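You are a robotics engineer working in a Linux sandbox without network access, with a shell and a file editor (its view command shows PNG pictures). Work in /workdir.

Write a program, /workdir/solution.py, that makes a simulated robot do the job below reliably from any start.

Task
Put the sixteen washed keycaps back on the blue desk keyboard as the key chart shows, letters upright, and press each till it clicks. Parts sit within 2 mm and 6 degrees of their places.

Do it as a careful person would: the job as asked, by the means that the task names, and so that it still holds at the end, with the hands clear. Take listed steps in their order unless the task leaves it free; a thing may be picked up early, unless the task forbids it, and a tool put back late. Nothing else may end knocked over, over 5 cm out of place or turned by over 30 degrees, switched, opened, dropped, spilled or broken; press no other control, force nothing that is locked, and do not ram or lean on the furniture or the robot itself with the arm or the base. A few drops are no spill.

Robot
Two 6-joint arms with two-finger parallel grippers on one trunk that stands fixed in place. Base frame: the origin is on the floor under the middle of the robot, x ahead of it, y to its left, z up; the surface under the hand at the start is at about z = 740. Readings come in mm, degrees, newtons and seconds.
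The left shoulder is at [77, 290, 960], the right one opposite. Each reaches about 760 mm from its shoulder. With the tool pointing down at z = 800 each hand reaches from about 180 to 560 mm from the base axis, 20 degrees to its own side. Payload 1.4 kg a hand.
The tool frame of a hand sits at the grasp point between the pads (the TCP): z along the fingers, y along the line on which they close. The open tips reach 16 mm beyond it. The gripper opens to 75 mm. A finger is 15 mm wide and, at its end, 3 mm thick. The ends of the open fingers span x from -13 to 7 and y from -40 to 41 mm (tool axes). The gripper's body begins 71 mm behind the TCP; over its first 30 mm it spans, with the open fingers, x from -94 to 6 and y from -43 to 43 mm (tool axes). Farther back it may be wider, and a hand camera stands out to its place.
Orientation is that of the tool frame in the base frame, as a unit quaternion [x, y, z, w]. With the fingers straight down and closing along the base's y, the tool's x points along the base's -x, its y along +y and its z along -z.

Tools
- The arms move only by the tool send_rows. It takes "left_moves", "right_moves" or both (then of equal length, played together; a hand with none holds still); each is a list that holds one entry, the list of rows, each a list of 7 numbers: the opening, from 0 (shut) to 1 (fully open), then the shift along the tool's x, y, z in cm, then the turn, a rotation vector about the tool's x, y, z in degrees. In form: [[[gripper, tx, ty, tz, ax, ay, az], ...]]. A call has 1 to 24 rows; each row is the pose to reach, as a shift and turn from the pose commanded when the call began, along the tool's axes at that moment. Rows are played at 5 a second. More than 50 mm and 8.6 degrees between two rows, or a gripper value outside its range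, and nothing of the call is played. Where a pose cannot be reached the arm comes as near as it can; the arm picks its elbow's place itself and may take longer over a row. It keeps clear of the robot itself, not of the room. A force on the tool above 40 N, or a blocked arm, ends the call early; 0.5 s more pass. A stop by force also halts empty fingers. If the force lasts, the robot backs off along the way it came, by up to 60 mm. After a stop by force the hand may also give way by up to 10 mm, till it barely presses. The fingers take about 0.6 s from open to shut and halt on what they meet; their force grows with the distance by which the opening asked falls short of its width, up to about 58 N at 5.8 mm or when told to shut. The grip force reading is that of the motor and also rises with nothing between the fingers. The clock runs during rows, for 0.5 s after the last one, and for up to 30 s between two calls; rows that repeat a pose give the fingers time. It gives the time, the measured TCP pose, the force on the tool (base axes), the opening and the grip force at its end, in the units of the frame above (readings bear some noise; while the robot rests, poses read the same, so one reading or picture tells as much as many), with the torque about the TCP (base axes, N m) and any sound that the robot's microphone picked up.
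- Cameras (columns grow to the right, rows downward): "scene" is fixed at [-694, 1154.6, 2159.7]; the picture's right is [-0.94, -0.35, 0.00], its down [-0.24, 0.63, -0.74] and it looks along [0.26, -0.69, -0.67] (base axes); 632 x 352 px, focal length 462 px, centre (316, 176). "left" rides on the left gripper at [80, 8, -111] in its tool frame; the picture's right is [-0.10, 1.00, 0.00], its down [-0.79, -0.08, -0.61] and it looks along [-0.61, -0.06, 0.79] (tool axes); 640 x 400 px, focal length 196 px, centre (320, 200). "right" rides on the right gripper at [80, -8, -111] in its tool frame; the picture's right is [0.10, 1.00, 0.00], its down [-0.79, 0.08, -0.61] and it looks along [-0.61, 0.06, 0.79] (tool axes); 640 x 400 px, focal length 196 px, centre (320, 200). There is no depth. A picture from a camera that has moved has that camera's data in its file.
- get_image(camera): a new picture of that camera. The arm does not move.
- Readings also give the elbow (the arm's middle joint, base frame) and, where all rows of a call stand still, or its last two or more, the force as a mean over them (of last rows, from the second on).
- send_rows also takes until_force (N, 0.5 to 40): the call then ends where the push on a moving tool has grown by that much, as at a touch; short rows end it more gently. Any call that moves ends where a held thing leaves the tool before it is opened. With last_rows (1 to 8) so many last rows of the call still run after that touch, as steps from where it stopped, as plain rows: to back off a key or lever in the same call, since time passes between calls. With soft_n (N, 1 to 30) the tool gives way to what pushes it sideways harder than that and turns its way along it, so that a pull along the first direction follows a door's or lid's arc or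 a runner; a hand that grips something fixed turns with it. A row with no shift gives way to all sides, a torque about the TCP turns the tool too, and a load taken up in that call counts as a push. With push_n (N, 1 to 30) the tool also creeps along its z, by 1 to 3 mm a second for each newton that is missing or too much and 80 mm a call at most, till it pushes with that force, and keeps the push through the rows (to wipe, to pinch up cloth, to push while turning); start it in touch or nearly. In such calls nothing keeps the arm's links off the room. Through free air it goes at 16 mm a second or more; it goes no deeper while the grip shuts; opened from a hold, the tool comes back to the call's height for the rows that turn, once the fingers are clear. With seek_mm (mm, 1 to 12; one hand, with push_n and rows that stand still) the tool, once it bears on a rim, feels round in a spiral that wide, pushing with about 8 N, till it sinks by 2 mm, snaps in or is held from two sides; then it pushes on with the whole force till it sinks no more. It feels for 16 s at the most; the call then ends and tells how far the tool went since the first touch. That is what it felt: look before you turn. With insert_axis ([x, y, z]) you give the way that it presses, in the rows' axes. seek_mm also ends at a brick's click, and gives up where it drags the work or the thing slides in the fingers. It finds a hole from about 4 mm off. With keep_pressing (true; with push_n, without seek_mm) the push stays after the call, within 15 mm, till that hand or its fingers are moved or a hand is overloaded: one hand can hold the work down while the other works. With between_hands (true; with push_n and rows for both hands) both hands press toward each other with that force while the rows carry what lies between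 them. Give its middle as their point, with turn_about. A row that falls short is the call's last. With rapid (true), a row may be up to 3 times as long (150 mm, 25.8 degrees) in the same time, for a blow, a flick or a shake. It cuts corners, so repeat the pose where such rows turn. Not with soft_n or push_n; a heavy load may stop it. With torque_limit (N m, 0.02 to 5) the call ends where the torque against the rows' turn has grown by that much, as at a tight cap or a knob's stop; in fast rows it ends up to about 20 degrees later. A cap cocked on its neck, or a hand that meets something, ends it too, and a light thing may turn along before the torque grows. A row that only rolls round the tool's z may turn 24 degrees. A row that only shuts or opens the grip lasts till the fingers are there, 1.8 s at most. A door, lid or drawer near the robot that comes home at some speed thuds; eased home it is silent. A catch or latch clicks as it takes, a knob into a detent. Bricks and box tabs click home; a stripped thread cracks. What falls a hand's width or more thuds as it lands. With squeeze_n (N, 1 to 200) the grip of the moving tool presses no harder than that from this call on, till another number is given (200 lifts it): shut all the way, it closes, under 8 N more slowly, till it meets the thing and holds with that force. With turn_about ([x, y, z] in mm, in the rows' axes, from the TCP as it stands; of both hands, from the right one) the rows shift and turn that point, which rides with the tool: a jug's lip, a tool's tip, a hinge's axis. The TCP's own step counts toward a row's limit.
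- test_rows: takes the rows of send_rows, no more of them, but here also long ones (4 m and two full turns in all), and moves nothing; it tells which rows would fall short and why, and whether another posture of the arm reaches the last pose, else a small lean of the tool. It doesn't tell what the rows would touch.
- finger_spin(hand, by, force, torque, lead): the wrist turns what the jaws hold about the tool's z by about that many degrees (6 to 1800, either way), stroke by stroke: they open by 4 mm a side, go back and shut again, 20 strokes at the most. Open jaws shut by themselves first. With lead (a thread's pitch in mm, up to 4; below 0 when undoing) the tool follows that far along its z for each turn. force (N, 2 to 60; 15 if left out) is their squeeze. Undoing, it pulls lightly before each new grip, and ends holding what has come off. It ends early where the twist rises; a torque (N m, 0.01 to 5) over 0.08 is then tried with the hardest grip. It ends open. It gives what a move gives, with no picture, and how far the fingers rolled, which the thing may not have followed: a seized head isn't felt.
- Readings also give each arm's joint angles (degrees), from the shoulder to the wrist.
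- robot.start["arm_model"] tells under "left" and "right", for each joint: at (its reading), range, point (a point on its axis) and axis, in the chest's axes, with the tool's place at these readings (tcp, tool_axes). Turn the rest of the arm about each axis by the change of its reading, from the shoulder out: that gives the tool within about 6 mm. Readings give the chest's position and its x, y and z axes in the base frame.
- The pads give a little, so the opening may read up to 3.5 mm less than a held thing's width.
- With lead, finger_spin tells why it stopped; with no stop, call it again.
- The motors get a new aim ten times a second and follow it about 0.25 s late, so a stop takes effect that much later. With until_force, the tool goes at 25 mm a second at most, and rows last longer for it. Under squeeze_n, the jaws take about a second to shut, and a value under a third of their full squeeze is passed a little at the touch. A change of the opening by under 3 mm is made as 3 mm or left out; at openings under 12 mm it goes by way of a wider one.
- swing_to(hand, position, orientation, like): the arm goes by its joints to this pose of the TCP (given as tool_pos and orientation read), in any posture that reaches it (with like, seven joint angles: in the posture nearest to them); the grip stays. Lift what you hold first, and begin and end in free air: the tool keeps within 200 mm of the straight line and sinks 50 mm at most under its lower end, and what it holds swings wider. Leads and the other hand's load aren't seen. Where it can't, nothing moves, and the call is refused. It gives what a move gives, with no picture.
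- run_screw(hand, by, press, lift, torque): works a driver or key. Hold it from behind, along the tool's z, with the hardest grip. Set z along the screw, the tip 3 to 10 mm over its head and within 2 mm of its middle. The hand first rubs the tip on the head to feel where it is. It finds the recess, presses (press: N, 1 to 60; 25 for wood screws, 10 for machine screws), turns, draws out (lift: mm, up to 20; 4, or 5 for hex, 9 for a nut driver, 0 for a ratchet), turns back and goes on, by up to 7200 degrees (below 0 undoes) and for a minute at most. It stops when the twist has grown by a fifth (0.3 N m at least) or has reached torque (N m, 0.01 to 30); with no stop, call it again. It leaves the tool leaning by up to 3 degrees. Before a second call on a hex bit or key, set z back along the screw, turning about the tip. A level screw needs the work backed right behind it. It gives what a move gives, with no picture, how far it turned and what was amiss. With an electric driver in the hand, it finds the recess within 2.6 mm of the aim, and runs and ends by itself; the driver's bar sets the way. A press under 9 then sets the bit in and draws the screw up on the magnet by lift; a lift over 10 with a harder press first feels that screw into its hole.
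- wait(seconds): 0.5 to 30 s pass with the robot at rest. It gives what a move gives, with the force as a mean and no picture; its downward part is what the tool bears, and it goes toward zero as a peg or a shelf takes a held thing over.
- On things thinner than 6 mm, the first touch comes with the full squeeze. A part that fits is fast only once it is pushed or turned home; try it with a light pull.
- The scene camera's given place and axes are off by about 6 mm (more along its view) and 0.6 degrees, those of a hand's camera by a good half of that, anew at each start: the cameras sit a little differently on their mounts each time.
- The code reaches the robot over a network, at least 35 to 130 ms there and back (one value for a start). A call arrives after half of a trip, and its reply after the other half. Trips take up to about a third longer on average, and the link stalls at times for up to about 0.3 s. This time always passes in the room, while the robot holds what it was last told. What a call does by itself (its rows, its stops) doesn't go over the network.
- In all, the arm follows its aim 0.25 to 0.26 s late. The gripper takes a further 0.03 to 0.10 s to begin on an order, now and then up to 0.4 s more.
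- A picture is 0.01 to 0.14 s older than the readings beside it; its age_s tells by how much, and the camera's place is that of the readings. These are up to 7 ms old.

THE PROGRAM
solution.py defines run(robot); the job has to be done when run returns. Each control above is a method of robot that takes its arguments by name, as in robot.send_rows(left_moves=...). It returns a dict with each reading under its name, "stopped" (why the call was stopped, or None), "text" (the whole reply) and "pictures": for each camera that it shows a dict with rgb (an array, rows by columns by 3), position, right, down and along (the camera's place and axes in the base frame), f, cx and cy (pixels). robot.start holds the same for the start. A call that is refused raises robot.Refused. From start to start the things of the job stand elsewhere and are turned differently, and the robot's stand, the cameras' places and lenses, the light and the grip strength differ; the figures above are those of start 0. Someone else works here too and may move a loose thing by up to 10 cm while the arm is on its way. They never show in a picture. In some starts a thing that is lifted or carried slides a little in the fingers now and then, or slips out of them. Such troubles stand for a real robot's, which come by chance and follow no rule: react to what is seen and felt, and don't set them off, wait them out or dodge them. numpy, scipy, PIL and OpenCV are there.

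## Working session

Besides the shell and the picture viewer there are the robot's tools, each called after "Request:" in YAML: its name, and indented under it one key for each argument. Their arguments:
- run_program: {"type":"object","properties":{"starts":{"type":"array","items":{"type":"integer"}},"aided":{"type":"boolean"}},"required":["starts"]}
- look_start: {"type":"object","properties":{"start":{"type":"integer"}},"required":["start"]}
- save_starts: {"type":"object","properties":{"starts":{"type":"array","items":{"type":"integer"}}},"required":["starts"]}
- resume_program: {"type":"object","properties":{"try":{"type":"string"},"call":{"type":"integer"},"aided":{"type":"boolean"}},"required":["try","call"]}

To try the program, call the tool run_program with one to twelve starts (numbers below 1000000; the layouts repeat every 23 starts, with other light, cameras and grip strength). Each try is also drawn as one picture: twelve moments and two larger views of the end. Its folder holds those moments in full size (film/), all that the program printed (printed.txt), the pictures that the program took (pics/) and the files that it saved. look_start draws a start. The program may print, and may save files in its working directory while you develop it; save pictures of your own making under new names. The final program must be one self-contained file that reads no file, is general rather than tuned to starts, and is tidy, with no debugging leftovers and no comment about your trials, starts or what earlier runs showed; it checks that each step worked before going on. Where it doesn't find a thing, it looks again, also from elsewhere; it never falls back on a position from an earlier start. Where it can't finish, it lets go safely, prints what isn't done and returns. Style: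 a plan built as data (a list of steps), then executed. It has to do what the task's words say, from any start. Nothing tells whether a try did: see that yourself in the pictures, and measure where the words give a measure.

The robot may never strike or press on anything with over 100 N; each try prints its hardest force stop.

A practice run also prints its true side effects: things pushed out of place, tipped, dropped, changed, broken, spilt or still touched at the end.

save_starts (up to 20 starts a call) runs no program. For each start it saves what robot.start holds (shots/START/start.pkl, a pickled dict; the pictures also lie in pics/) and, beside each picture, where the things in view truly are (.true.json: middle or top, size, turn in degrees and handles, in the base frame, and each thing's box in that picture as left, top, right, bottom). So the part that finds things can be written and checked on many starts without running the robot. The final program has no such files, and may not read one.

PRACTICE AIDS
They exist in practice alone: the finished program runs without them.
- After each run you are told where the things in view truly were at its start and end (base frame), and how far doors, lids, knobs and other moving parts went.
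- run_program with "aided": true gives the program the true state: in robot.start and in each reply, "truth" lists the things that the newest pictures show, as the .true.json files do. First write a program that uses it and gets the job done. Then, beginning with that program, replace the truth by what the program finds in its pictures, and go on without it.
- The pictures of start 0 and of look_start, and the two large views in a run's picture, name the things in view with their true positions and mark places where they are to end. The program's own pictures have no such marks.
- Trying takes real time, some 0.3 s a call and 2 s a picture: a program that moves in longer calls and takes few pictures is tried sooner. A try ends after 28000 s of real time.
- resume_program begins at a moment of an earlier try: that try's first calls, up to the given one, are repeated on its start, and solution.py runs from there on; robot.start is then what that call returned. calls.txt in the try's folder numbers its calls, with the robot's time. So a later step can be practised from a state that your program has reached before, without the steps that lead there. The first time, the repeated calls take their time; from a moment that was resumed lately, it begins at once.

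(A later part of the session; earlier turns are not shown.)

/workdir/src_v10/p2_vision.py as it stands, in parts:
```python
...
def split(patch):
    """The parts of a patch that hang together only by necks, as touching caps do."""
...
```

Request:
run_program:
  starts: [4600,4601,4602,4603,4604,4605,4606,4607,4608,4609,4610,4611]

```text
start 4600: the program ran to its end; ended at 1803 s after 810 calls; force stops 0; side effects: none; picture: runs/073_start4600/film.png
truly, at the start (base frame, mm): blue desk keyboard middle [335.0, 152.0, 753.0], turned -82.0 degrees; three keycap middle [349.0, -50.0, 745.0], turned 21.0 degrees; seven keycap middle [383.0, 368.0, 745.0], turned -117.0 degrees; back keycap middle [285.0, -187.0, 745.0], turned -177.0 degrees; tab keycap middle [500.0, -84.0, 745.0], turned 105.0 degrees; letter w keycap middle [374.0, -231.0, 745.0], turned -125.0 degrees; letter r keycap middle [471.0, 137.0, 745.0], turned -90.0 degrees; letter y keycap middle [537.0, 97.0, 745.0], turned -118.0 degrees; letter p keycap middle [562.0, -247.0, 745.0], turned -61.0 degrees; letter d keycap middle [579.0, 165.0, 745.0], turned -118.0 degrees; letter g keycap middle [437.0, -89.0, 745.0], turned -143.0 degrees; letter k keycap middle [477.0, 88.0, 745.0], turned -147.0 degrees; enter keycap middle [502.0, -137.0, 745.0], turned 167.0 degrees; letter c keycap middle [503.0, 13.0, 745.0], turned 1.0 degrees; letter b keycap middle [498.0, 192.0, 745.0], turned 15.0 degrees; letter m keycap middle [632.0, 7.0, 745.0], turned -170.0 degrees
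truly, at the end (base frame, mm): blue desk keyboard middle [334.0, 152.0, 753.0], turned -82.0 degrees; three keycap middle [361.0, 233.0, 761.0], turned -82.0 degrees; seven keycap middle [372.0, 157.0, 761.0], turned -83.0 degrees; back keycap middle [388.0, 34.0, 761.0], turned -82.0 degrees; tab keycap middle [335.0, 282.0, 761.0], turned -82.0 degrees; letter w keycap middle [341.0, 239.0, 761.0], turned -82.0 degrees; letter r keycap middle [346.0, 202.0, 761.0], turned -81.0 degrees; letter y keycap middle [351.0, 164.0, 761.0], turned -82.0 degrees; letter p keycap middle [362.0, 88.0, 761.0], turned -84.0 degrees; letter d keycap middle [325.0, 213.0, 761.0], turned -82.0 degrees; letter g keycap middle [331.0, 175.0, 761.0], turned -82.0 degrees; letter k keycap middle [338.0, 119.0, 761.0], turned -81.0 degrees; enter keycap middle [350.0, 32.0, 761.0], turned -82.0 degrees; letter c keycap middle [308.0, 201.0, 761.0], turned -81.0 degrees; letter b keycap middle [313.0, 163.0, 761.0], turned -82.0 degrees; letter m keycap middle [318.0, 126.0, 761.0], turned -84.0 degrees
16 of 16 caps have clicked home.

start 4601: the program ran to its end; ended at 1560 s after 699 calls; force stops 0; side effects: none; picture: runs/073_start4601/film.png
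truly, at the start (base frame, mm): blue desk keyboard middle [470.0, -50.0, 753.0], turned -89.0 degrees; three keycap middle [319.0, -376.0, 745.0], turned -123.0 degrees; seven keycap middle [543.0, 170.0, 745.0], turned -4.0 degrees; back keycap middle [597.0, -107.0, 745.0], turned 137.0 degrees; tab keycap middle [351.0, -233.0, 745.0], turned -17.0 degrees; letter w keycap middle [378.0, -22.0, 745.0], turned 153.0 degrees; letter r keycap middle [211.0, 93.0, 745.0], turned -128.0 degrees; letter y keycap middle [323.0, 38.0, 745.0], turned -76.0 degrees; letter p keycap middle [365.0, -102.0, 745.0], turned 26.0 degrees; letter d keycap middle [556.0, 111.0, 745.0], turned 106.0 degrees; letter g keycap middle [559.0, -199.0, 745.0], turned -47.0 degrees; letter k keycap middle [347.0, -335.0, 745.0], turned -53.0 degrees; enter keycap middle [569.0, 20.0, 745.0], turned 175.0 degrees; letter c keycap middle [600.0, 69.0, 745.0], turned -90.0 degrees; letter b keycap middle [310.0, -29.0, 745.0], turned -83.0 degrees; letter m keycap middle [507.0, 247.0, 745.0], turned 117.0 degrees
truly, at the end (base frame, mm): blue desk keyboard middle [469.0, -51.0, 753.0], turned -89.0 degrees; three keycap middle [507.0, 26.0, 761.0], turned -90.0 degrees; seven keycap middle [507.0, -50.0, 761.0], turned -89.0 degrees; back keycap middle [509.0, -174.0, 761.0], turned -90.0 degrees; tab keycap middle [487.0, 78.0, 761.0], turned -90.0 degrees; letter w keycap middle [487.0, 35.0, 761.0], turned -89.0 degrees; letter r keycap middle [488.0, -3.0, 761.0], turned -89.0 degrees; letter y keycap middle [488.0, -41.0, 761.0], turned -89.0 degrees; letter p keycap middle [489.0, -117.0, 761.0], turned -89.0 degrees; letter d keycap middle [469.0, 11.0, 761.0], turned -90.0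 degrees; letter g keycap middle [469.0, -27.0, 761.0], turned -87.0 degrees; letter k keycap middle [470.0, -84.0, 761.0], turned -89.0 degrees; enter keycap middle [471.0, -172.0, 761.0], turned -89.0 degrees; letter c keycap middle [450.0, 2.0, 761.0], turned -92.0 degrees; letter b keycap middle [450.0, -37.0, 761.0], turned -89.0 degrees; letter m keycap middle [451.0, -75.0, 761.0], turned -90.0 degrees
16 of 16 caps have clicked home.

start 4602: the program ran to its end; ended at 1520 s after 658 calls; force stops 0; side effects: none; picture: runs/073_start4602/film.png
truly, at the start (base frame, mm): blue desk keyboard middle [410.0, -110.0, 753.0], turned 94.0 degrees; three keycap middle [201.0, -88.0, 745.0], turned 113.0 degrees; seven keycap middle [579.0, 68.0, 745.0], turned 126.0 degrees; back keycap middle [383.0, -403.0, 745.0], turned 6.0 degrees; tab keycap middle [567.0, 142.0, 745.0], turned 66.0 degrees; letter w keycap middle [573.0, -350.0, 745.0], turned 137.0 degrees; letter r keycap middle [236.0, 10.0, 745.0], turned 83.0 degrees; letter y keycap middle [373.0, 161.0, 745.0], turned -143.0 degrees; letter d keycap middle [259.0, 158.0, 745.0], turned 99.0 degrees; letter g keycap middle [625.0, -145.0, 745.0], turned 15.0 degrees; letter k keycap middle [628.0, -68.0, 745.0], turned -105.0 degrees; enter keycap middle [336.0, 97.0, 745.0], turned -7.0 degrees; letter c keycap middle [569.0, 21.0, 745.0], turned 81.0 degrees; letter b keycap middle [405.0, -351.0, 745.0], turned 173.0 degrees; letter m keycap middle [518.0, 194.0, 745.0], turned -177.0 degrees; space bar middle [529.0, -89.0, 745.0], turned -71.0 degrees
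truly, at the end (base frame, mm): blue desk keyboard middle [408.0, -110.0, 753.0], turned 94.0 degrees; three keycap middle [375.0, -189.0, 761.0], turned 94.0 degrees; seven keycap middle [370.0, -113.0, 761.0], turned 95.0 degrees; back keycap middle [362.0, 11.0, 761.0], turned 94.0 degrees; tab keycap middle [398.0, -240.0, 761.0], turned 94.0 degrees; letter w keycap middle [395.0, -197.0, 761.0], turned 96.0 degrees; letter r keycap middle [392.0, -159.0, 761.0], turned 94.0 degrees; letter y keycap middle [390.0, -121.0, 761.0], turned 94.0 degrees; letter p keycap middle [385.0, -45.0, 761.0], turned 94.0 degrees; letter d keycap middle [412.0, -172.0, 761.0], turned 94.0 degrees; letter g keycap middle [410.0, -134.0, 761.0], turned 94.0 degrees; letter k keycap middle [406.0, -77.0, 761.0], turned 93.0 degrees; enter keycap middle [400.0, 11.0, 761.0], turned 92.0 degrees; letter c keycap middle [431.0, -161.0, 761.0], turned 94.0 degrees; letter b keycap middle [428.0, -123.0, 761.0], turned 94.0 degrees; letter m keycap middle [426.0, -85.0, 761.0], turned 94.0 degrees
16 of 16 caps have clicked home.

start 4603: the program ran to its end; ended at 1394 s after 616 calls; force stops 0; side effects: none; picture: runs/073_start4603/film.png
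truly, at the start (base frame, mm): blue desk keyboard middle [417.0, 1.0, 753.0], turned -90.0 degrees; three keycap middle [217.0, -55.0, 745.0], turned -117.0 degrees; seven keycap middle [585.0, 22.0, 745.0], turned 131.0 degrees; back keycap middle [582.0, -154.0, 745.0], turned 110.0 degrees; tab keycap middle [217.0, 17.0, 745.0], turned 179.0 degrees; letter w keycap middle [336.0, -309.0, 745.0], turned 26.0 degrees; letter r keycap middle [301.0, 18.0, 745.0], turned 87.0 degrees; letter y keycap middle [234.0, 60.0, 745.0], turned -81.0 degrees; letter p keycap middle [407.0, -339.0, 745.0], turned -21.0 degrees; letter d keycap middle [295.0, 77.0, 745.0], turned 153.0 degrees; letter g keycap middle [448.0, -239.0, 745.0], turned 78.0 degrees; letter k keycap middle [579.0, -90.0, 745.0], turned -53.0 degrees; enter keycap middle [309.0, -140.0, 745.0], turned 173.0 degrees; letter c keycap middle [234.0, 233.0, 745.0], turned -130.0 degrees; letter b keycap middle [516.0, 158.0, 745.0], turned 131.0 degrees; letter m keycap middle [637.0, 200.0, 745.0], turned -65.0 degrees
truly, at the end (base frame, mm): blue desk keyboard middle [416.0, 1.0, 753.0], turned -90.0 degrees; three keycap middle [454.0, 78.0, 761.0], turned -89.0 degrees; seven keycap middle [454.0, 1.0, 761.0], turned -90.0 degrees; back keycap middle [455.0, -123.0, 761.0], turned -89.0 degrees; tab keycap middle [434.0, 130.0, 761.0], turned -89.0 degrees; letter w keycap middle [434.0, 87.0, 761.0], turned -90.0 degrees; letter r keycap middle [435.0, 49.0, 761.0], turned -89.0 degrees; letter y keycap middle [435.0, 11.0, 761.0], turned -89.0 degrees; letter p keycap middle [436.0, -66.0, 761.0], turned -90.0 degrees; letter d keycap middle [416.0, 63.0, 761.0], turned -89.0 degrees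; letter g keycap middle [416.0, 25.0, 761.0], turned -89.0 degrees; letter k keycap middle [416.0, -32.0, 761.0], turned -89.0 degrees; enter keycap middle [417.0, -120.0, 761.0], turned -90.0 degrees; letter c keycap middle [397.0, 53.0, 761.0], turned -89.0 degrees; letter b keycap middle [397.0, 15.0, 761.0], turned -88.0 degrees; letter m keycap middle [397.0, -23.0, 761.0], turned -90.0 degrees
16 of 16 caps have clicked home.

start 4604: the program ran to its end; ended at 1360 s after 620 calls; force stops 0; side effects: none; picture: runs/073_start4604/film.png
truly, at the start (base frame, mm): blue desk keyboard middle [289.0, 2.0, 753.0], turned 38.0 degrees; three keycap middle [301.0, -249.0, 745.0], turned 63.0 degrees; seven keycap middle [595.0, 0.0, 745.0], turned 105.0 degrees; back keycap middle [386.0, -188.0, 745.0], turned 16.0 degrees; tab keycap middle [437.0, -388.0, 745.0], turned 55.0 degrees; letter w keycap middle [513.0, -220.0, 745.0], turned -95.0 degrees; letter r keycap middle [576.0, 351.0, 745.0], turned 115.0 degrees; letter y keycap middle [514.0, 237.0, 745.0], turned 151.0 degrees; letter p keycap middle [252.0, -166.0, 745.0], turned -77.0 degrees; letter d keycap middle [490.0, 304.0, 745.0], turned -115.0 degrees; letter g keycap middle [588.0, -67.0, 745.0], turned 117.0 degrees; letter k keycap middle [246.0, -204.0, 745.0], turned -63.0 degrees; enter keycap middle [495.0, 137.0, 745.0], turned -103.0 degrees; letter c keycap middle [528.0, 46.0, 745.0], turned -103.0 degrees; letter b keycap middle [443.0, -309.0, 745.0], turned -151.0 degrees; letter m keycap middle [442.0, 256.0, 745.0], turned 94.0 degrees
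truly, at the end (base frame, mm): blue desk keyboard middle [310.0, -20.0, 753.0], turned 37.0 degrees; three keycap middle [226.0, -36.0, 761.0], turned 37.0 degrees; seven keycap middle [287.0, 10.0, 761.0], turned 37.0 degrees; back keycap middle [386.0, 85.0, 761.0], turned 37.0 degrees; tab keycap middle [196.0, -83.0, 761.0], turned 37.0 degrees; letter w keycap middle [230.0, -57.0, 761.0], turned 37.0 degrees; letter r keycap middle [261.0, -34.0, 761.0], turned 37.0 degrees; letter y keycap middle [291.0, -11.0, 761.0], turned 38.0 degrees; letter p keycap middle [352.0, 35.0, 761.0], turned 37.0 degrees; letter d keycap middle [261.0, -58.0, 761.0], turned 37.0 degrees; letter g keycap middle [291.0, -35.0, 761.0], turned 37.0 degrees; letter k keycap middle [337.0, 0.0, 761.0], turned 37.0 degrees; enter keycap middle [407.0, 53.0, 761.0], turned 37.0 degrees; letter c keycap middle [280.0, -67.0, 761.0], turned 37.0 degrees; letter b keycap middle [310.0, -44.0, 761.0], turned 37.0 degrees; letter m keycap middle [341.0, -21.0, 761.0], turned 37.0 degrees
16 of 16 caps have clicked home.

start 4605: the program ran to its end; ended at 1648 s after 742 calls; force stops 0; side effects: none; picture: runs/073_start4605/film.png
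truly, at the start (base frame, mm): blue desk keyboard middle [472.0, 100.0, 753.0], turned -90.0 degrees; three keycap middle [367.0, -40.0, 745.0], turned -137.0 degrees; seven keycap middle [302.0, 229.0, 745.0], turned -77.0 degrees; back keycap middle [273.0, 45.0, 745.0], turned 131.0 degrees; tab keycap middle [622.0, 37.0, 745.0], turned -158.0 degrees; letter w keycap middle [549.0, 18.0, 745.0], turned -95.0 degrees; letter r keycap middle [572.0, 223.0, 745.0], turned -122.0 degrees; letter y keycap middle [456.0, 301.0, 745.0], turned 69.0 degrees; letter p keycap middle [566.0, -43.0, 745.0], turned -10.0 degrees; letter d keycap middle [377.0, 81.0, 745.0], turned -116.0 degrees; letter g keycap middle [399.0, -102.0, 745.0], turned -130.0 degrees; enter keycap middle [279.0, 110.0, 745.0], turned 142.0 degrees; letter c keycap middle [672.0, 88.0, 745.0], turned 100.0 degrees; letter b keycap middle [469.0, -105.0, 745.0], turned -131.0 degrees; letter m keycap middle [342.0, 126.0, 745.0], turned 22.0 degrees; space bar middle [580.0, 349.0, 745.0], turned 149.0 degrees
truly, at the end (base frame, mm): blue desk keyboard middle [471.0, 100.0, 753.0], turned -90.0 degrees; three keycap middle [510.0, 177.0, 761.0], turned -90.0 degrees; seven keycap middle [510.0, 100.0, 761.0], turned -90.0 degrees; back keycap middle [510.0, -23.0, 761.0], turned -91.0 degrees; tab keycap middle [491.0, 229.0, 761.0], turned -90.0 degrees; letter w keycap middle [491.0, 186.0, 761.0], turned -90.0 degrees; letter r keycap middle [491.0, 148.0, 761.0], turned -91.0 degrees; letter y keycap middle [490.0, 110.0, 761.0], turned -90.0 degrees; letter p keycap middle [490.0, 34.0, 761.0], turned -91.0 degrees; letter d keycap middle [471.0, 162.0, 761.0], turned -90.0 degrees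; letter g keycap middle [471.0, 124.0, 761.0], turned -91.0 degrees; letter k keycap middle [471.0, 67.0, 761.0], turned -90.0 degrees; enter keycap middle [471.0, -21.0, 761.0], turned -90.0 degrees; letter c keycap middle [452.0, 153.0, 761.0], turned -90.0 degrees; letter b keycap middle [452.0, 115.0, 761.0], turned -90.0 degrees; letter m keycap middle [452.0, 77.0, 761.0], turned -90.0 degrees
16 of 16 caps have clicked home.

start 4606: the program ran to its end; ended at 2221 s after 988 calls; force stops 0; side effects: none; picture: runs/073_start4606/film.png
truly, at the start (base frame, mm): blue desk keyboard middle [464.0, 42.0, 753.0], turned -94.0 degrees; three keycap middle [441.0, -322.0, 745.0], turned 115.0 degrees; seven keycap middle [227.0, 196.0, 745.0], turned -39.0 degrees; back keycap middle [560.0, -324.0, 745.0], turned 107.0 degrees; tab keycap middle [556.0, -93.0, 745.0], turned -78.0 degrees; letter r keycap middle [667.0, 158.0, 745.0], turned -78.0 degrees; letter y keycap middle [629.0, 324.0, 745.0], turned 159.0 degrees; letter p keycap middle [565.0, -145.0, 745.0], turned 76.0 degrees; letter d keycap middle [256.0, 79.0, 745.0], turned 100.0 degrees; letter g keycap middle [457.0, -182.0, 745.0], turned 17.0 degrees; letter k keycap middle [503.0, -326.0, 745.0], turned 58.0 degrees; enter keycap middle [356.0, 67.0, 745.0], turned 114.0 degrees; letter c keycap middle [589.0, 170.0, 745.0], turned 52.0 degrees; letter b keycap middle [340.0, -18.0, 745.0], turned -49.0 degrees; letter m keycap middle [564.0, 101.0, 745.0], turned 144.0 degrees; space bar middle [606.0, 35.0, 745.0], turned 158.0 degrees
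truly, at the end (base frame, mm): blue desk keyboard middle [464.0, 43.0, 753.0], turned -94.0 degrees; three keycap middle [507.0, 116.0, 761.0], turned -94.0 degrees; seven keycap middle [502.0, 40.0, 761.0], turned -94.0 degrees; back keycap middle [494.0, -83.0, 761.0], turned -95.0 degrees; tab keycap middle [491.0, 170.0, 761.0], turned -94.0 degrees; letter w keycap middle [488.0, 127.0, 761.0], turned -93.0 degrees; letter r keycap middle [486.0, 89.0, 761.0], turned -94.0 degrees; letter y keycap middle [483.0, 51.0, 761.0], turned -94.0 degrees; letter p keycap middle [478.0, -25.0, 761.0], turned -94.0 degrees; letter d keycap middle [468.0, 104.0, 761.0], turned -94.0 degrees; letter g keycap middle [465.0, 66.0, 761.0], turned -93.0 degrees; letter k keycap middle [462.0, 9.0, 761.0], turned -94.0 degrees; enter keycap middle [456.0, -79.0, 761.0], turned -93.0 degrees; letter c keycap middle [448.0, 96.0, 761.0], turned -93.0 degrees; letter b keycap middle [446.0, 58.0, 761.0], turned -94.0 degrees; letter m keycap middle [443.0, 20.0, 761.0], turned -93.0 degrees
16 of 16 caps have clicked home.

start 4607: the program ran to its end; ended at 1382 s after 642 calls; force stops 0; side effects: none; picture: runs/073_start4607/film.png
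truly, at the start (base frame, mm): blue desk keyboard middle [416.0, 27.0, 753.0], turned -91.0 degrees; three keycap middle [273.0, -252.0, 745.0], turned -71.0 degrees; seven keycap middle [507.0, 49.0, 745.0], turned -119.0 degrees; back keycap middle [392.0, -319.0, 745.0], turned -92.0 degrees; tab keycap middle [264.0, -182.0, 745.0], turned 124.0 degrees; letter w keycap middle [581.0, -112.0, 745.0], turned -38.0 degrees; letter r keycap middle [544.0, 252.0, 745.0], turned 160.0 degrees; letter y keycap middle [495.0, 240.0, 745.0], turned 114.0 degrees; letter p keycap middle [308.0, -158.0, 745.0], turned -175.0 degrees; letter d keycap middle [595.0, 236.0, 745.0], turned -61.0 degrees; letter g keycap middle [268.0, 67.0, 745.0], turned -105.0 degrees; letter k keycap middle [460.0, -152.0, 745.0], turned 137.0 degrees; enter keycap middle [417.0, 294.0, 745.0], turned 106.0 degrees; letter c keycap middle [519.0, 141.0, 745.0], turned 124.0 degrees; letter b keycap middle [415.0, -183.0, 745.0], turned -3.0 degrees; letter m keycap middle [329.0, 316.0, 745.0], turned -64.0 degrees
truly, at the end (base frame, mm): blue desk keyboard middle [416.0, 28.0, 753.0], turned -91.0 degrees; three keycap middle [455.0, 103.0, 761.0], turned -91.0 degrees; seven keycap middle [454.0, 27.0, 761.0], turned -91.0 degrees; back keycap middle [451.0, -97.0, 761.0], turned -91.0 degrees; tab keycap middle [437.0, 156.0, 761.0], turned -91.0 degrees; letter w keycap middle [436.0, 113.0, 761.0], turned -90.0 degrees; letter r keycap middle [436.0, 75.0, 761.0], turned -91.0 degrees; letter y keycap middle [435.0, 37.0, 761.0], turned -91.0 degrees; letter p keycap middle [433.0, -39.0, 761.0], turned -91.0 degrees; letter d keycap middle [417.0, 90.0, 761.0], turned -92.0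 degrees; letter g keycap middle [416.0, 51.0, 761.0], turned -91.0 degrees; letter k keycap middle [415.0, -6.0, 761.0], turned -91.0 degrees; enter keycap middle [413.0, -94.0, 761.0], turned -91.0 degrees; letter c keycap middle [398.0, 80.0, 761.0], turned -91.0 degrees; letter b keycap middle [397.0, 42.0, 761.0], turned -92.0 degrees; letter m keycap middle [396.0, 4.0, 761.0], turned -91.0 degrees
16 of 16 caps have clicked home.

start 4608: the program ran to its end; ended at 1730 s after 765 calls; force stops 1, the hardest at 40 N; side effects: none; picture: runs/073_start4608/film.png
truly, at the start (base frame, mm): blue desk keyboard middle [480.0, 46.0, 753.0], turned -91.0 degrees; three keycap middle [577.0, 75.0, 745.0], turned -160.0 degrees; seven keycap middle [477.0, 278.0, 745.0], turned -124.0 degrees; back keycap middle [293.0, -148.0, 745.0], turned -97.0 degrees; tab keycap middle [623.0, -58.0, 745.0], turned 148.0 degrees; letter w keycap middle [357.0, 37.0, 745.0], turned 22.0 degrees; letter r keycap middle [520.0, 352.0, 745.0], turned -149.0 degrees; letter y keycap middle [657.0, 56.0, 745.0], turned 123.0 degrees; letter p keycap middle [520.0, -198.0, 745.0], turned -116.0 degrees; letter d keycap middle [629.0, 4.0, 745.0], turned -34.0 degrees; letter g keycap middle [317.0, -50.0, 745.0], turned -147.0 degrees; letter k keycap middle [460.0, -320.0, 745.0], turned 102.0 degrees; enter keycap middle [656.0, 193.0, 745.0], turned -17.0 degrees; letter c keycap middle [693.0, 113.0, 745.0], turned -122.0 degrees; letter b keycap middle [318.0, -98.0, 745.0], turned -103.0 degrees; letter m keycap middle [297.0, 225.0, 745.0], turned 59.0 degrees
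truly, at the end (base frame, mm): blue desk keyboard middle [480.0, 46.0, 753.0], turned -91.0 degrees; three keycap middle [519.0, 122.0, 761.0], turned -92.0 degrees; seven keycap middle [518.0, 45.0, 761.0], turned -92.0 degrees; back keycap middle [515.0, -78.0, 761.0], turned -91.0 degrees; tab keycap middle [502.0, 174.0, 761.0], turned -91.0 degrees; letter w keycap middle [501.0, 132.0, 761.0], turned -91.0 degrees; letter r keycap middle [500.0, 93.0, 761.0], turned -91.0 degrees; letter y keycap middle [499.0, 55.0, 761.0], turned -92.0 degrees; letter p keycap middle [497.0, -21.0, 761.0], turned -91.0 degrees; letter d keycap middle [481.0, 108.0, 761.0], turned -91.0 degrees; letter g keycap middle [480.0, 70.0, 761.0], turned -91.0 degrees; letter k keycap middle [479.0, 13.0, 761.0], turned -91.0 degrees; enter keycap middle [477.0, -75.0, 761.0], turned -92.0 degrees; letter c keycap middle [462.0, 99.0, 761.0], turned -91.0 degrees; letter b keycap middle [461.0, 61.0, 761.0], turned -91.0 degrees; letter m keycap middle [460.0, 23.0, 761.0], turned -91.0 degrees
16 of 16 caps have clicked home.

start 4609: the program ran to its end; ended at 1924 s after 893 calls; force stops 0; side effects: none; picture: runs/073_start4609/film.png
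truly, at the start (base frame, mm): blue desk keyboard middle [428.0, -19.0, 753.0], turned -90.0 degrees; three keycap middle [320.0, -181.0, 745.0], turned -167.0 degrees; seven keycap middle [338.0, -84.0, 745.0], turned 75.0 degrees; back keycap middle [497.0, -370.0, 745.0], turned 158.0 degrees; tab keycap middle [606.0, -275.0, 745.0], turned 15.0 degrees; letter w keycap middle [400.0, -349.0, 745.0], turned 13.0 degrees; letter r keycap middle [575.0, 35.0, 745.0], turned 157.0 degrees; letter y keycap middle [606.0, 172.0, 745.0], turned -141.0 degrees; letter p keycap middle [308.0, -40.0, 745.0], turned 161.0 degrees; letter d keycap middle [270.0, -41.0, 745.0], turned 80.0 degrees; letter g keycap middle [277.0, -234.0, 745.0], turned 14.0 degrees; letter k keycap middle [436.0, -226.0, 745.0], turned -161.0 degrees; enter keycap middle [490.0, 194.0, 745.0], turned -159.0 degrees; letter c keycap middle [566.0, 205.0, 745.0], turned 106.0 degrees; letter b keycap middle [555.0, -197.0, 745.0], turned -149.0 degrees; letter m keycap middle [301.0, -119.0, 745.0], turned -166.0 degrees
truly, at the end (base frame, mm): blue desk keyboard middle [427.0, -19.0, 753.0], turned -90.0 degrees; three keycap middle [465.0, 57.0, 761.0], turned -90.0 degrees; seven keycap middle [465.0, -19.0, 761.0], turned -89.0 degrees; back keycap middle [466.0, -143.0, 761.0], turned -90.0 degrees; tab keycap middle [445.0, 110.0, 761.0], turned -90.0 degrees; letter w keycap middle [446.0, 67.0, 761.0], turned -90.0 degrees; letter r keycap middle [446.0, 29.0, 761.0], turned -89.0 degrees; letter y keycap middle [446.0, -9.0, 761.0], turned -90.0 degrees; letter p keycap middle [447.0, -86.0, 761.0], turned -89.0 degrees; letter d keycap middle [427.0, 43.0, 761.0], turned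 -90.0 degrees; letter g keycap middle [427.0, 5.0, 761.0], turned -89.0 degrees; letter k keycap middle [428.0, -53.0, 761.0], turned -88.0 degrees; enter keycap middle [428.0, -141.0, 761.0], turned -90.0 degrees; letter c keycap middle [408.0, 33.0, 761.0], turned -89.0 degrees; letter b keycap middle [408.0, -5.0, 761.0], turned -90.0 degrees; letter m keycap middle [408.0, -43.0, 761.0], turned -88.0 degrees
16 of 16 caps have clicked home.

start 4610: the program ran to its end; ended at 2261 s after 1088 calls; force stops 0; side effects: none; picture: runs/073_start4610/film.png
truly, at the start (base frame, mm): blue desk keyboard middle [513.0, -263.0, 753.0], turned -6.0 degrees; three keycap middle [490.0, 71.0, 745.0], turned -82.0 degrees; seven keycap middle [289.0, 35.0, 745.0], turned -180.0 degrees; back keycap middle [318.0, -267.0, 745.0], turned -23.0 degrees; tab keycap middle [481.0, 131.0, 745.0], turned -149.0 degrees; letter w keycap middle [654.0, 22.0, 745.0], turned 51.0 degrees; letter r keycap middle [416.0, 146.0, 745.0], turned -87.0 degrees; letter y keycap middle [445.0, 44.0, 745.0], turned 162.0 degrees; letter p keycap middle [443.0, -79.0, 745.0], turned -122.0 degrees; letter d keycap middle [344.0, 279.0, 745.0], turned -22.0 degrees; letter g keycap middle [536.0, -24.0, 745.0], turned 57.0 degrees; letter k keycap middle [283.0, -87.0, 745.0], turned 24.0 degrees; enter keycap middle [550.0, -128.0, 745.0], turned 109.0 degrees; letter c keycap middle [398.0, 256.0, 745.0], turned -17.0 degrees; letter b keycap middle [361.0, 10.0, 745.0], turned 154.0 degrees; letter m keycap middle [420.0, -23.0, 745.0], turned -66.0 degrees
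truly, at the end (base frame, mm): blue desk keyboard middle [513.0, -263.0, 753.0], turned -6.0 degrees; three keycap middle [441.0, -217.0, 761.0], turned -6.0 degrees; seven keycap middle [517.0, -225.0, 761.0], turned -6.0 degrees; back keycap middle [640.0, -238.0, 761.0], turned -6.0 degrees; tab keycap middle [387.0, -230.0, 761.0], turned -5.0 degrees; letter w keycap middle [430.0, -235.0, 761.0], turned -6.0 degrees; letter r keycap middle [468.0, -239.0, 761.0], turned -6.0 degrees; letter y keycap middle [505.0, -243.0, 761.0], turned -7.0 degrees; letter p keycap middle [581.0, -251.0, 761.0], turned -6.0 degrees; letter d keycap middle [451.0, -256.0, 761.0], turned -7.0 degrees; enter keycap middle [634.0, -275.0, 761.0], turned -6.0 degrees; space bar middle [497.0, -299.0, 761.0], turned 174.0 degrees; green lithium cell middle [458.0, 460.0, 754.0], turned 180.0 degrees; green lithium cell middle [458.0, 410.0, 754.0], turned 180.0 degrees; pink cell rest middle [458.0, 410.0, 744.0], turned -90.0 degrees; green lithium cell middle [458.0, 360.0, 754.0], turned 0.0 degrees
16 of 16 caps have clicked home.

start 4611: the program ran to its end; ended at 1624 s after 729 calls; force stops 0; side effects: none; picture: runs/073_start4611/film.png
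truly, at the start (base frame, mm): blue desk keyboard middle [383.0, 46.0, 753.0], turned -3.0 degrees; three keycap middle [480.0, -247.0, 745.0], turned -170.0 degrees; back keycap middle [535.0, -251.0, 745.0], turned -50.0 degrees; tab keycap middle [332.0, -319.0, 745.0], turned -78.0 degrees; letter w keycap middle [343.0, -77.0, 745.0], turned 40.0 degrees; letter r keycap middle [422.0, 233.0, 745.0], turned 5.0 degrees; letter y keycap middle [621.0, -177.0, 745.0], turned -74.0 degrees; letter p keycap middle [564.0, -102.0, 745.0], turned 21.0 degrees; letter d keycap middle [531.0, -46.0, 745.0], turned 70.0 degrees; letter g keycap middle [436.0, -403.0, 745.0], turned 130.0 degrees; letter k keycap middle [517.0, -203.0, 745.0], turned -77.0 degrees; enter keycap middle [461.0, 163.0, 745.0], turned -126.0 degrees; letter c keycap middle [393.0, 155.0, 745.0], turned 12.0 degrees; letter b keycap middle [287.0, -117.0, 745.0], turned 94.0 degrees; letter m keycap middle [485.0, -106.0, 745.0], turned 160.0 degrees; space bar middle [633.0, 172.0, 745.0], turned -93.0 degrees
truly, at the end (base frame, mm): blue desk keyboard middle [383.0, 46.0, 753.0], turned -3.0 degrees; three keycap middle [309.0, 88.0, 761.0], turned -3.0 degrees; seven keycap middle [385.0, 84.0, 761.0], turned -3.0 degrees; back keycap middle [508.0, 77.0, 761.0], turned -2.0 degrees; tab keycap middle [255.0, 72.0, 761.0], turned -3.0 degrees; letter w keycap middle [298.0, 69.0, 761.0], turned -3.0 degrees; letter r keycap middle [336.0, 67.0, 761.0], turned -3.0 degrees; letter y keycap middle [374.0, 65.0, 761.0], turned -2.0 degrees; letter p keycap middle [450.0, 61.0, 761.0], turned -2.0 degrees; letter d keycap middle [321.0, 49.0, 761.0], turned -2.0 degrees; letter g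 keycap middle [359.0, 47.0, 761.0], turned -3.0 degrees; letter k keycap middle [416.0, 44.0, 761.0], turned -3.0 degrees; enter keycap middle [504.0, 40.0, 761.0], turned -3.0 degrees; letter c keycap middle [329.0, 30.0, 761.0], turned -3.0 degrees; letter b keycap middle [367.0, 28.0, 761.0], turned -2.0 degrees; letter m keycap middle [405.0, 26.0, 761.0], turned -3.0 degrees
16 of 16 caps have clicked home.
```

```bash
cd /workdir && cp solution.py final_v10.py && cat dev/endview.py | head -60 && python3 dev/endview.py 073
```

```text
import sys,glob,json,cv2,numpy as np,importlib.util
spec=importlib.util.spec_from_file_location('s','/workdir/final_v8.py'); S=importlib.util.module_from_spec(spec); spec.loader.exec_module(S)
import multiprocessing; Pool=multiprocessing.get_context("fork").Pool; cv2.setNumThreads(0)
def one(run):
    fs=sorted(glob.glob(run+'/pics/*.png'),key=lambda f:int(f.split('/')[-1].split('_')[0]))[::-1][:5]
    acc=None
    best=None
    for f in fs:
        if 'scene' in f: continue
        d=json.load(open(f[:-4]+'.json')); d['rgb']=cv2.imread(f)[...,::-1]
        cam=np.eye(4); cam[:3,:3]=np.array([d['right'],d['down'],d['along']]).T; cam[:3,3]=d['position']
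        side='left' if 'left' in f else 'right'
        m=np.eye(4); sg=1 if side=='left' else -1
        m[:3,:3]=np.array([[-.1*sg,1,0],[-.79,-.08*sg,-.61],[-.61,-.06*sg,.79]]).T; m[:3,3]=(78,8*sg,-127)
        p=S.Picture(d,side,None,75,m)
        for T in S.keyboard_guesses(p,cam,set()):
            r=S.locate_keyboard(p,S.inverse(cam)@T,set(),12)
            if r and len(r[0])>=10:
                H=cv2.findHomography(r[0][:,:2],r[1])[0]
                g=np.array([[1/1.35,0,-152],[0,-1/1.35,57],[0,0,1]])
                im=cv2.warpPerspective(cv2.imread(f),H@g,(410,154),flags=cv2.INTER_CUBIC|cv2.WARP_INVERSE_MAP)
                if best is None or len(r[0])>best[0]: best=len(r[0]),im
                break
        if best and best[0]>40: break
    im=best[1] if best else np.zeros((154,410,3),np.uint8)
    cv2.putText(im,run.split('start')[-1],(2,12),0,0.5,(0,255,255),2)
    return im
runs=sorted(sum((glob.glob(f'/workdir/runs/{r}_start*') for r in sys.argv[1:]),[]))
ims=Pool(4).map(one,runs)
while len(ims)%3: ims.append(ims[0]*0)
cv2.imwrite('/workdir/v/a.png',np.vstack([np.hstack(ims[i:i+3]) for i in range(0,len(ims),3)]))
```

View /workdir/v/a.png

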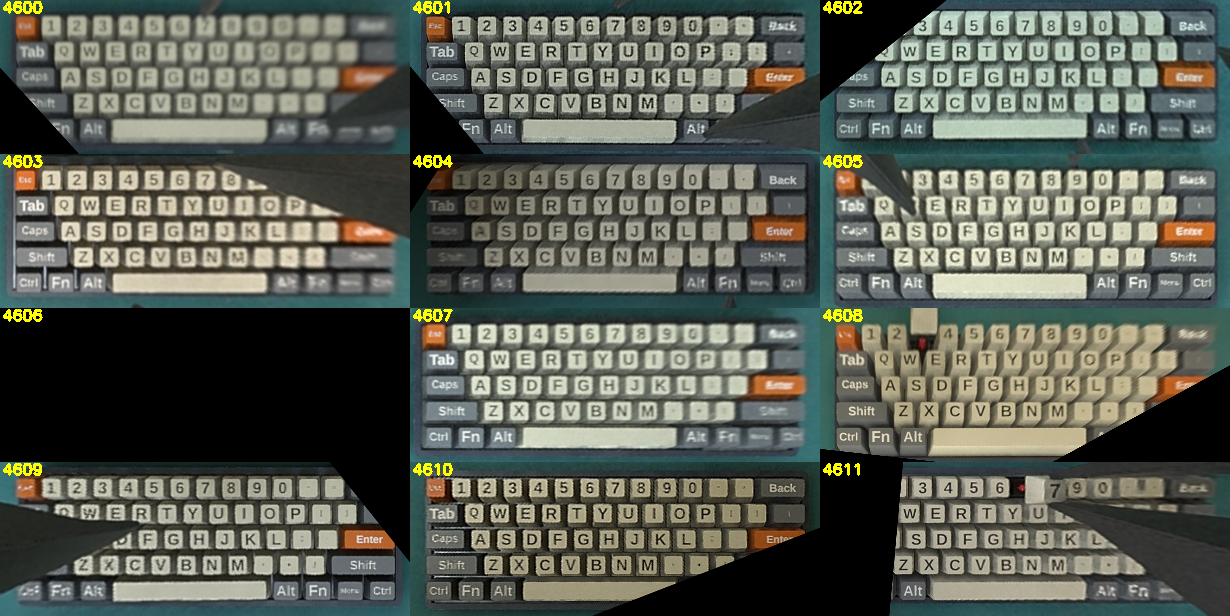

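```bash
cd /workdir && python3 - <<'E'
import glob,cv2,numpy as np
fs=sorted(glob.glob('runs/073_start4606/pics/*.png'),key=lambda f:int(f.split('/')[-1].split('_')[0]))[-4:]
print(fs)
ims=[cv2.imread(f) for f in fs]
cv2.imwrite('v/a.png',np.vstack([np.hstack(ims[:2]),np.hstack(ims[2:])]))
E
```

```text
['runs/073_start4606/pics/1043_left.png', 'runs/073_start4606/pics/1047_left.png', 'runs/073_start4606/pics/1053_right.png', 'runs/073_start4606/pics/1056_right.png']
```

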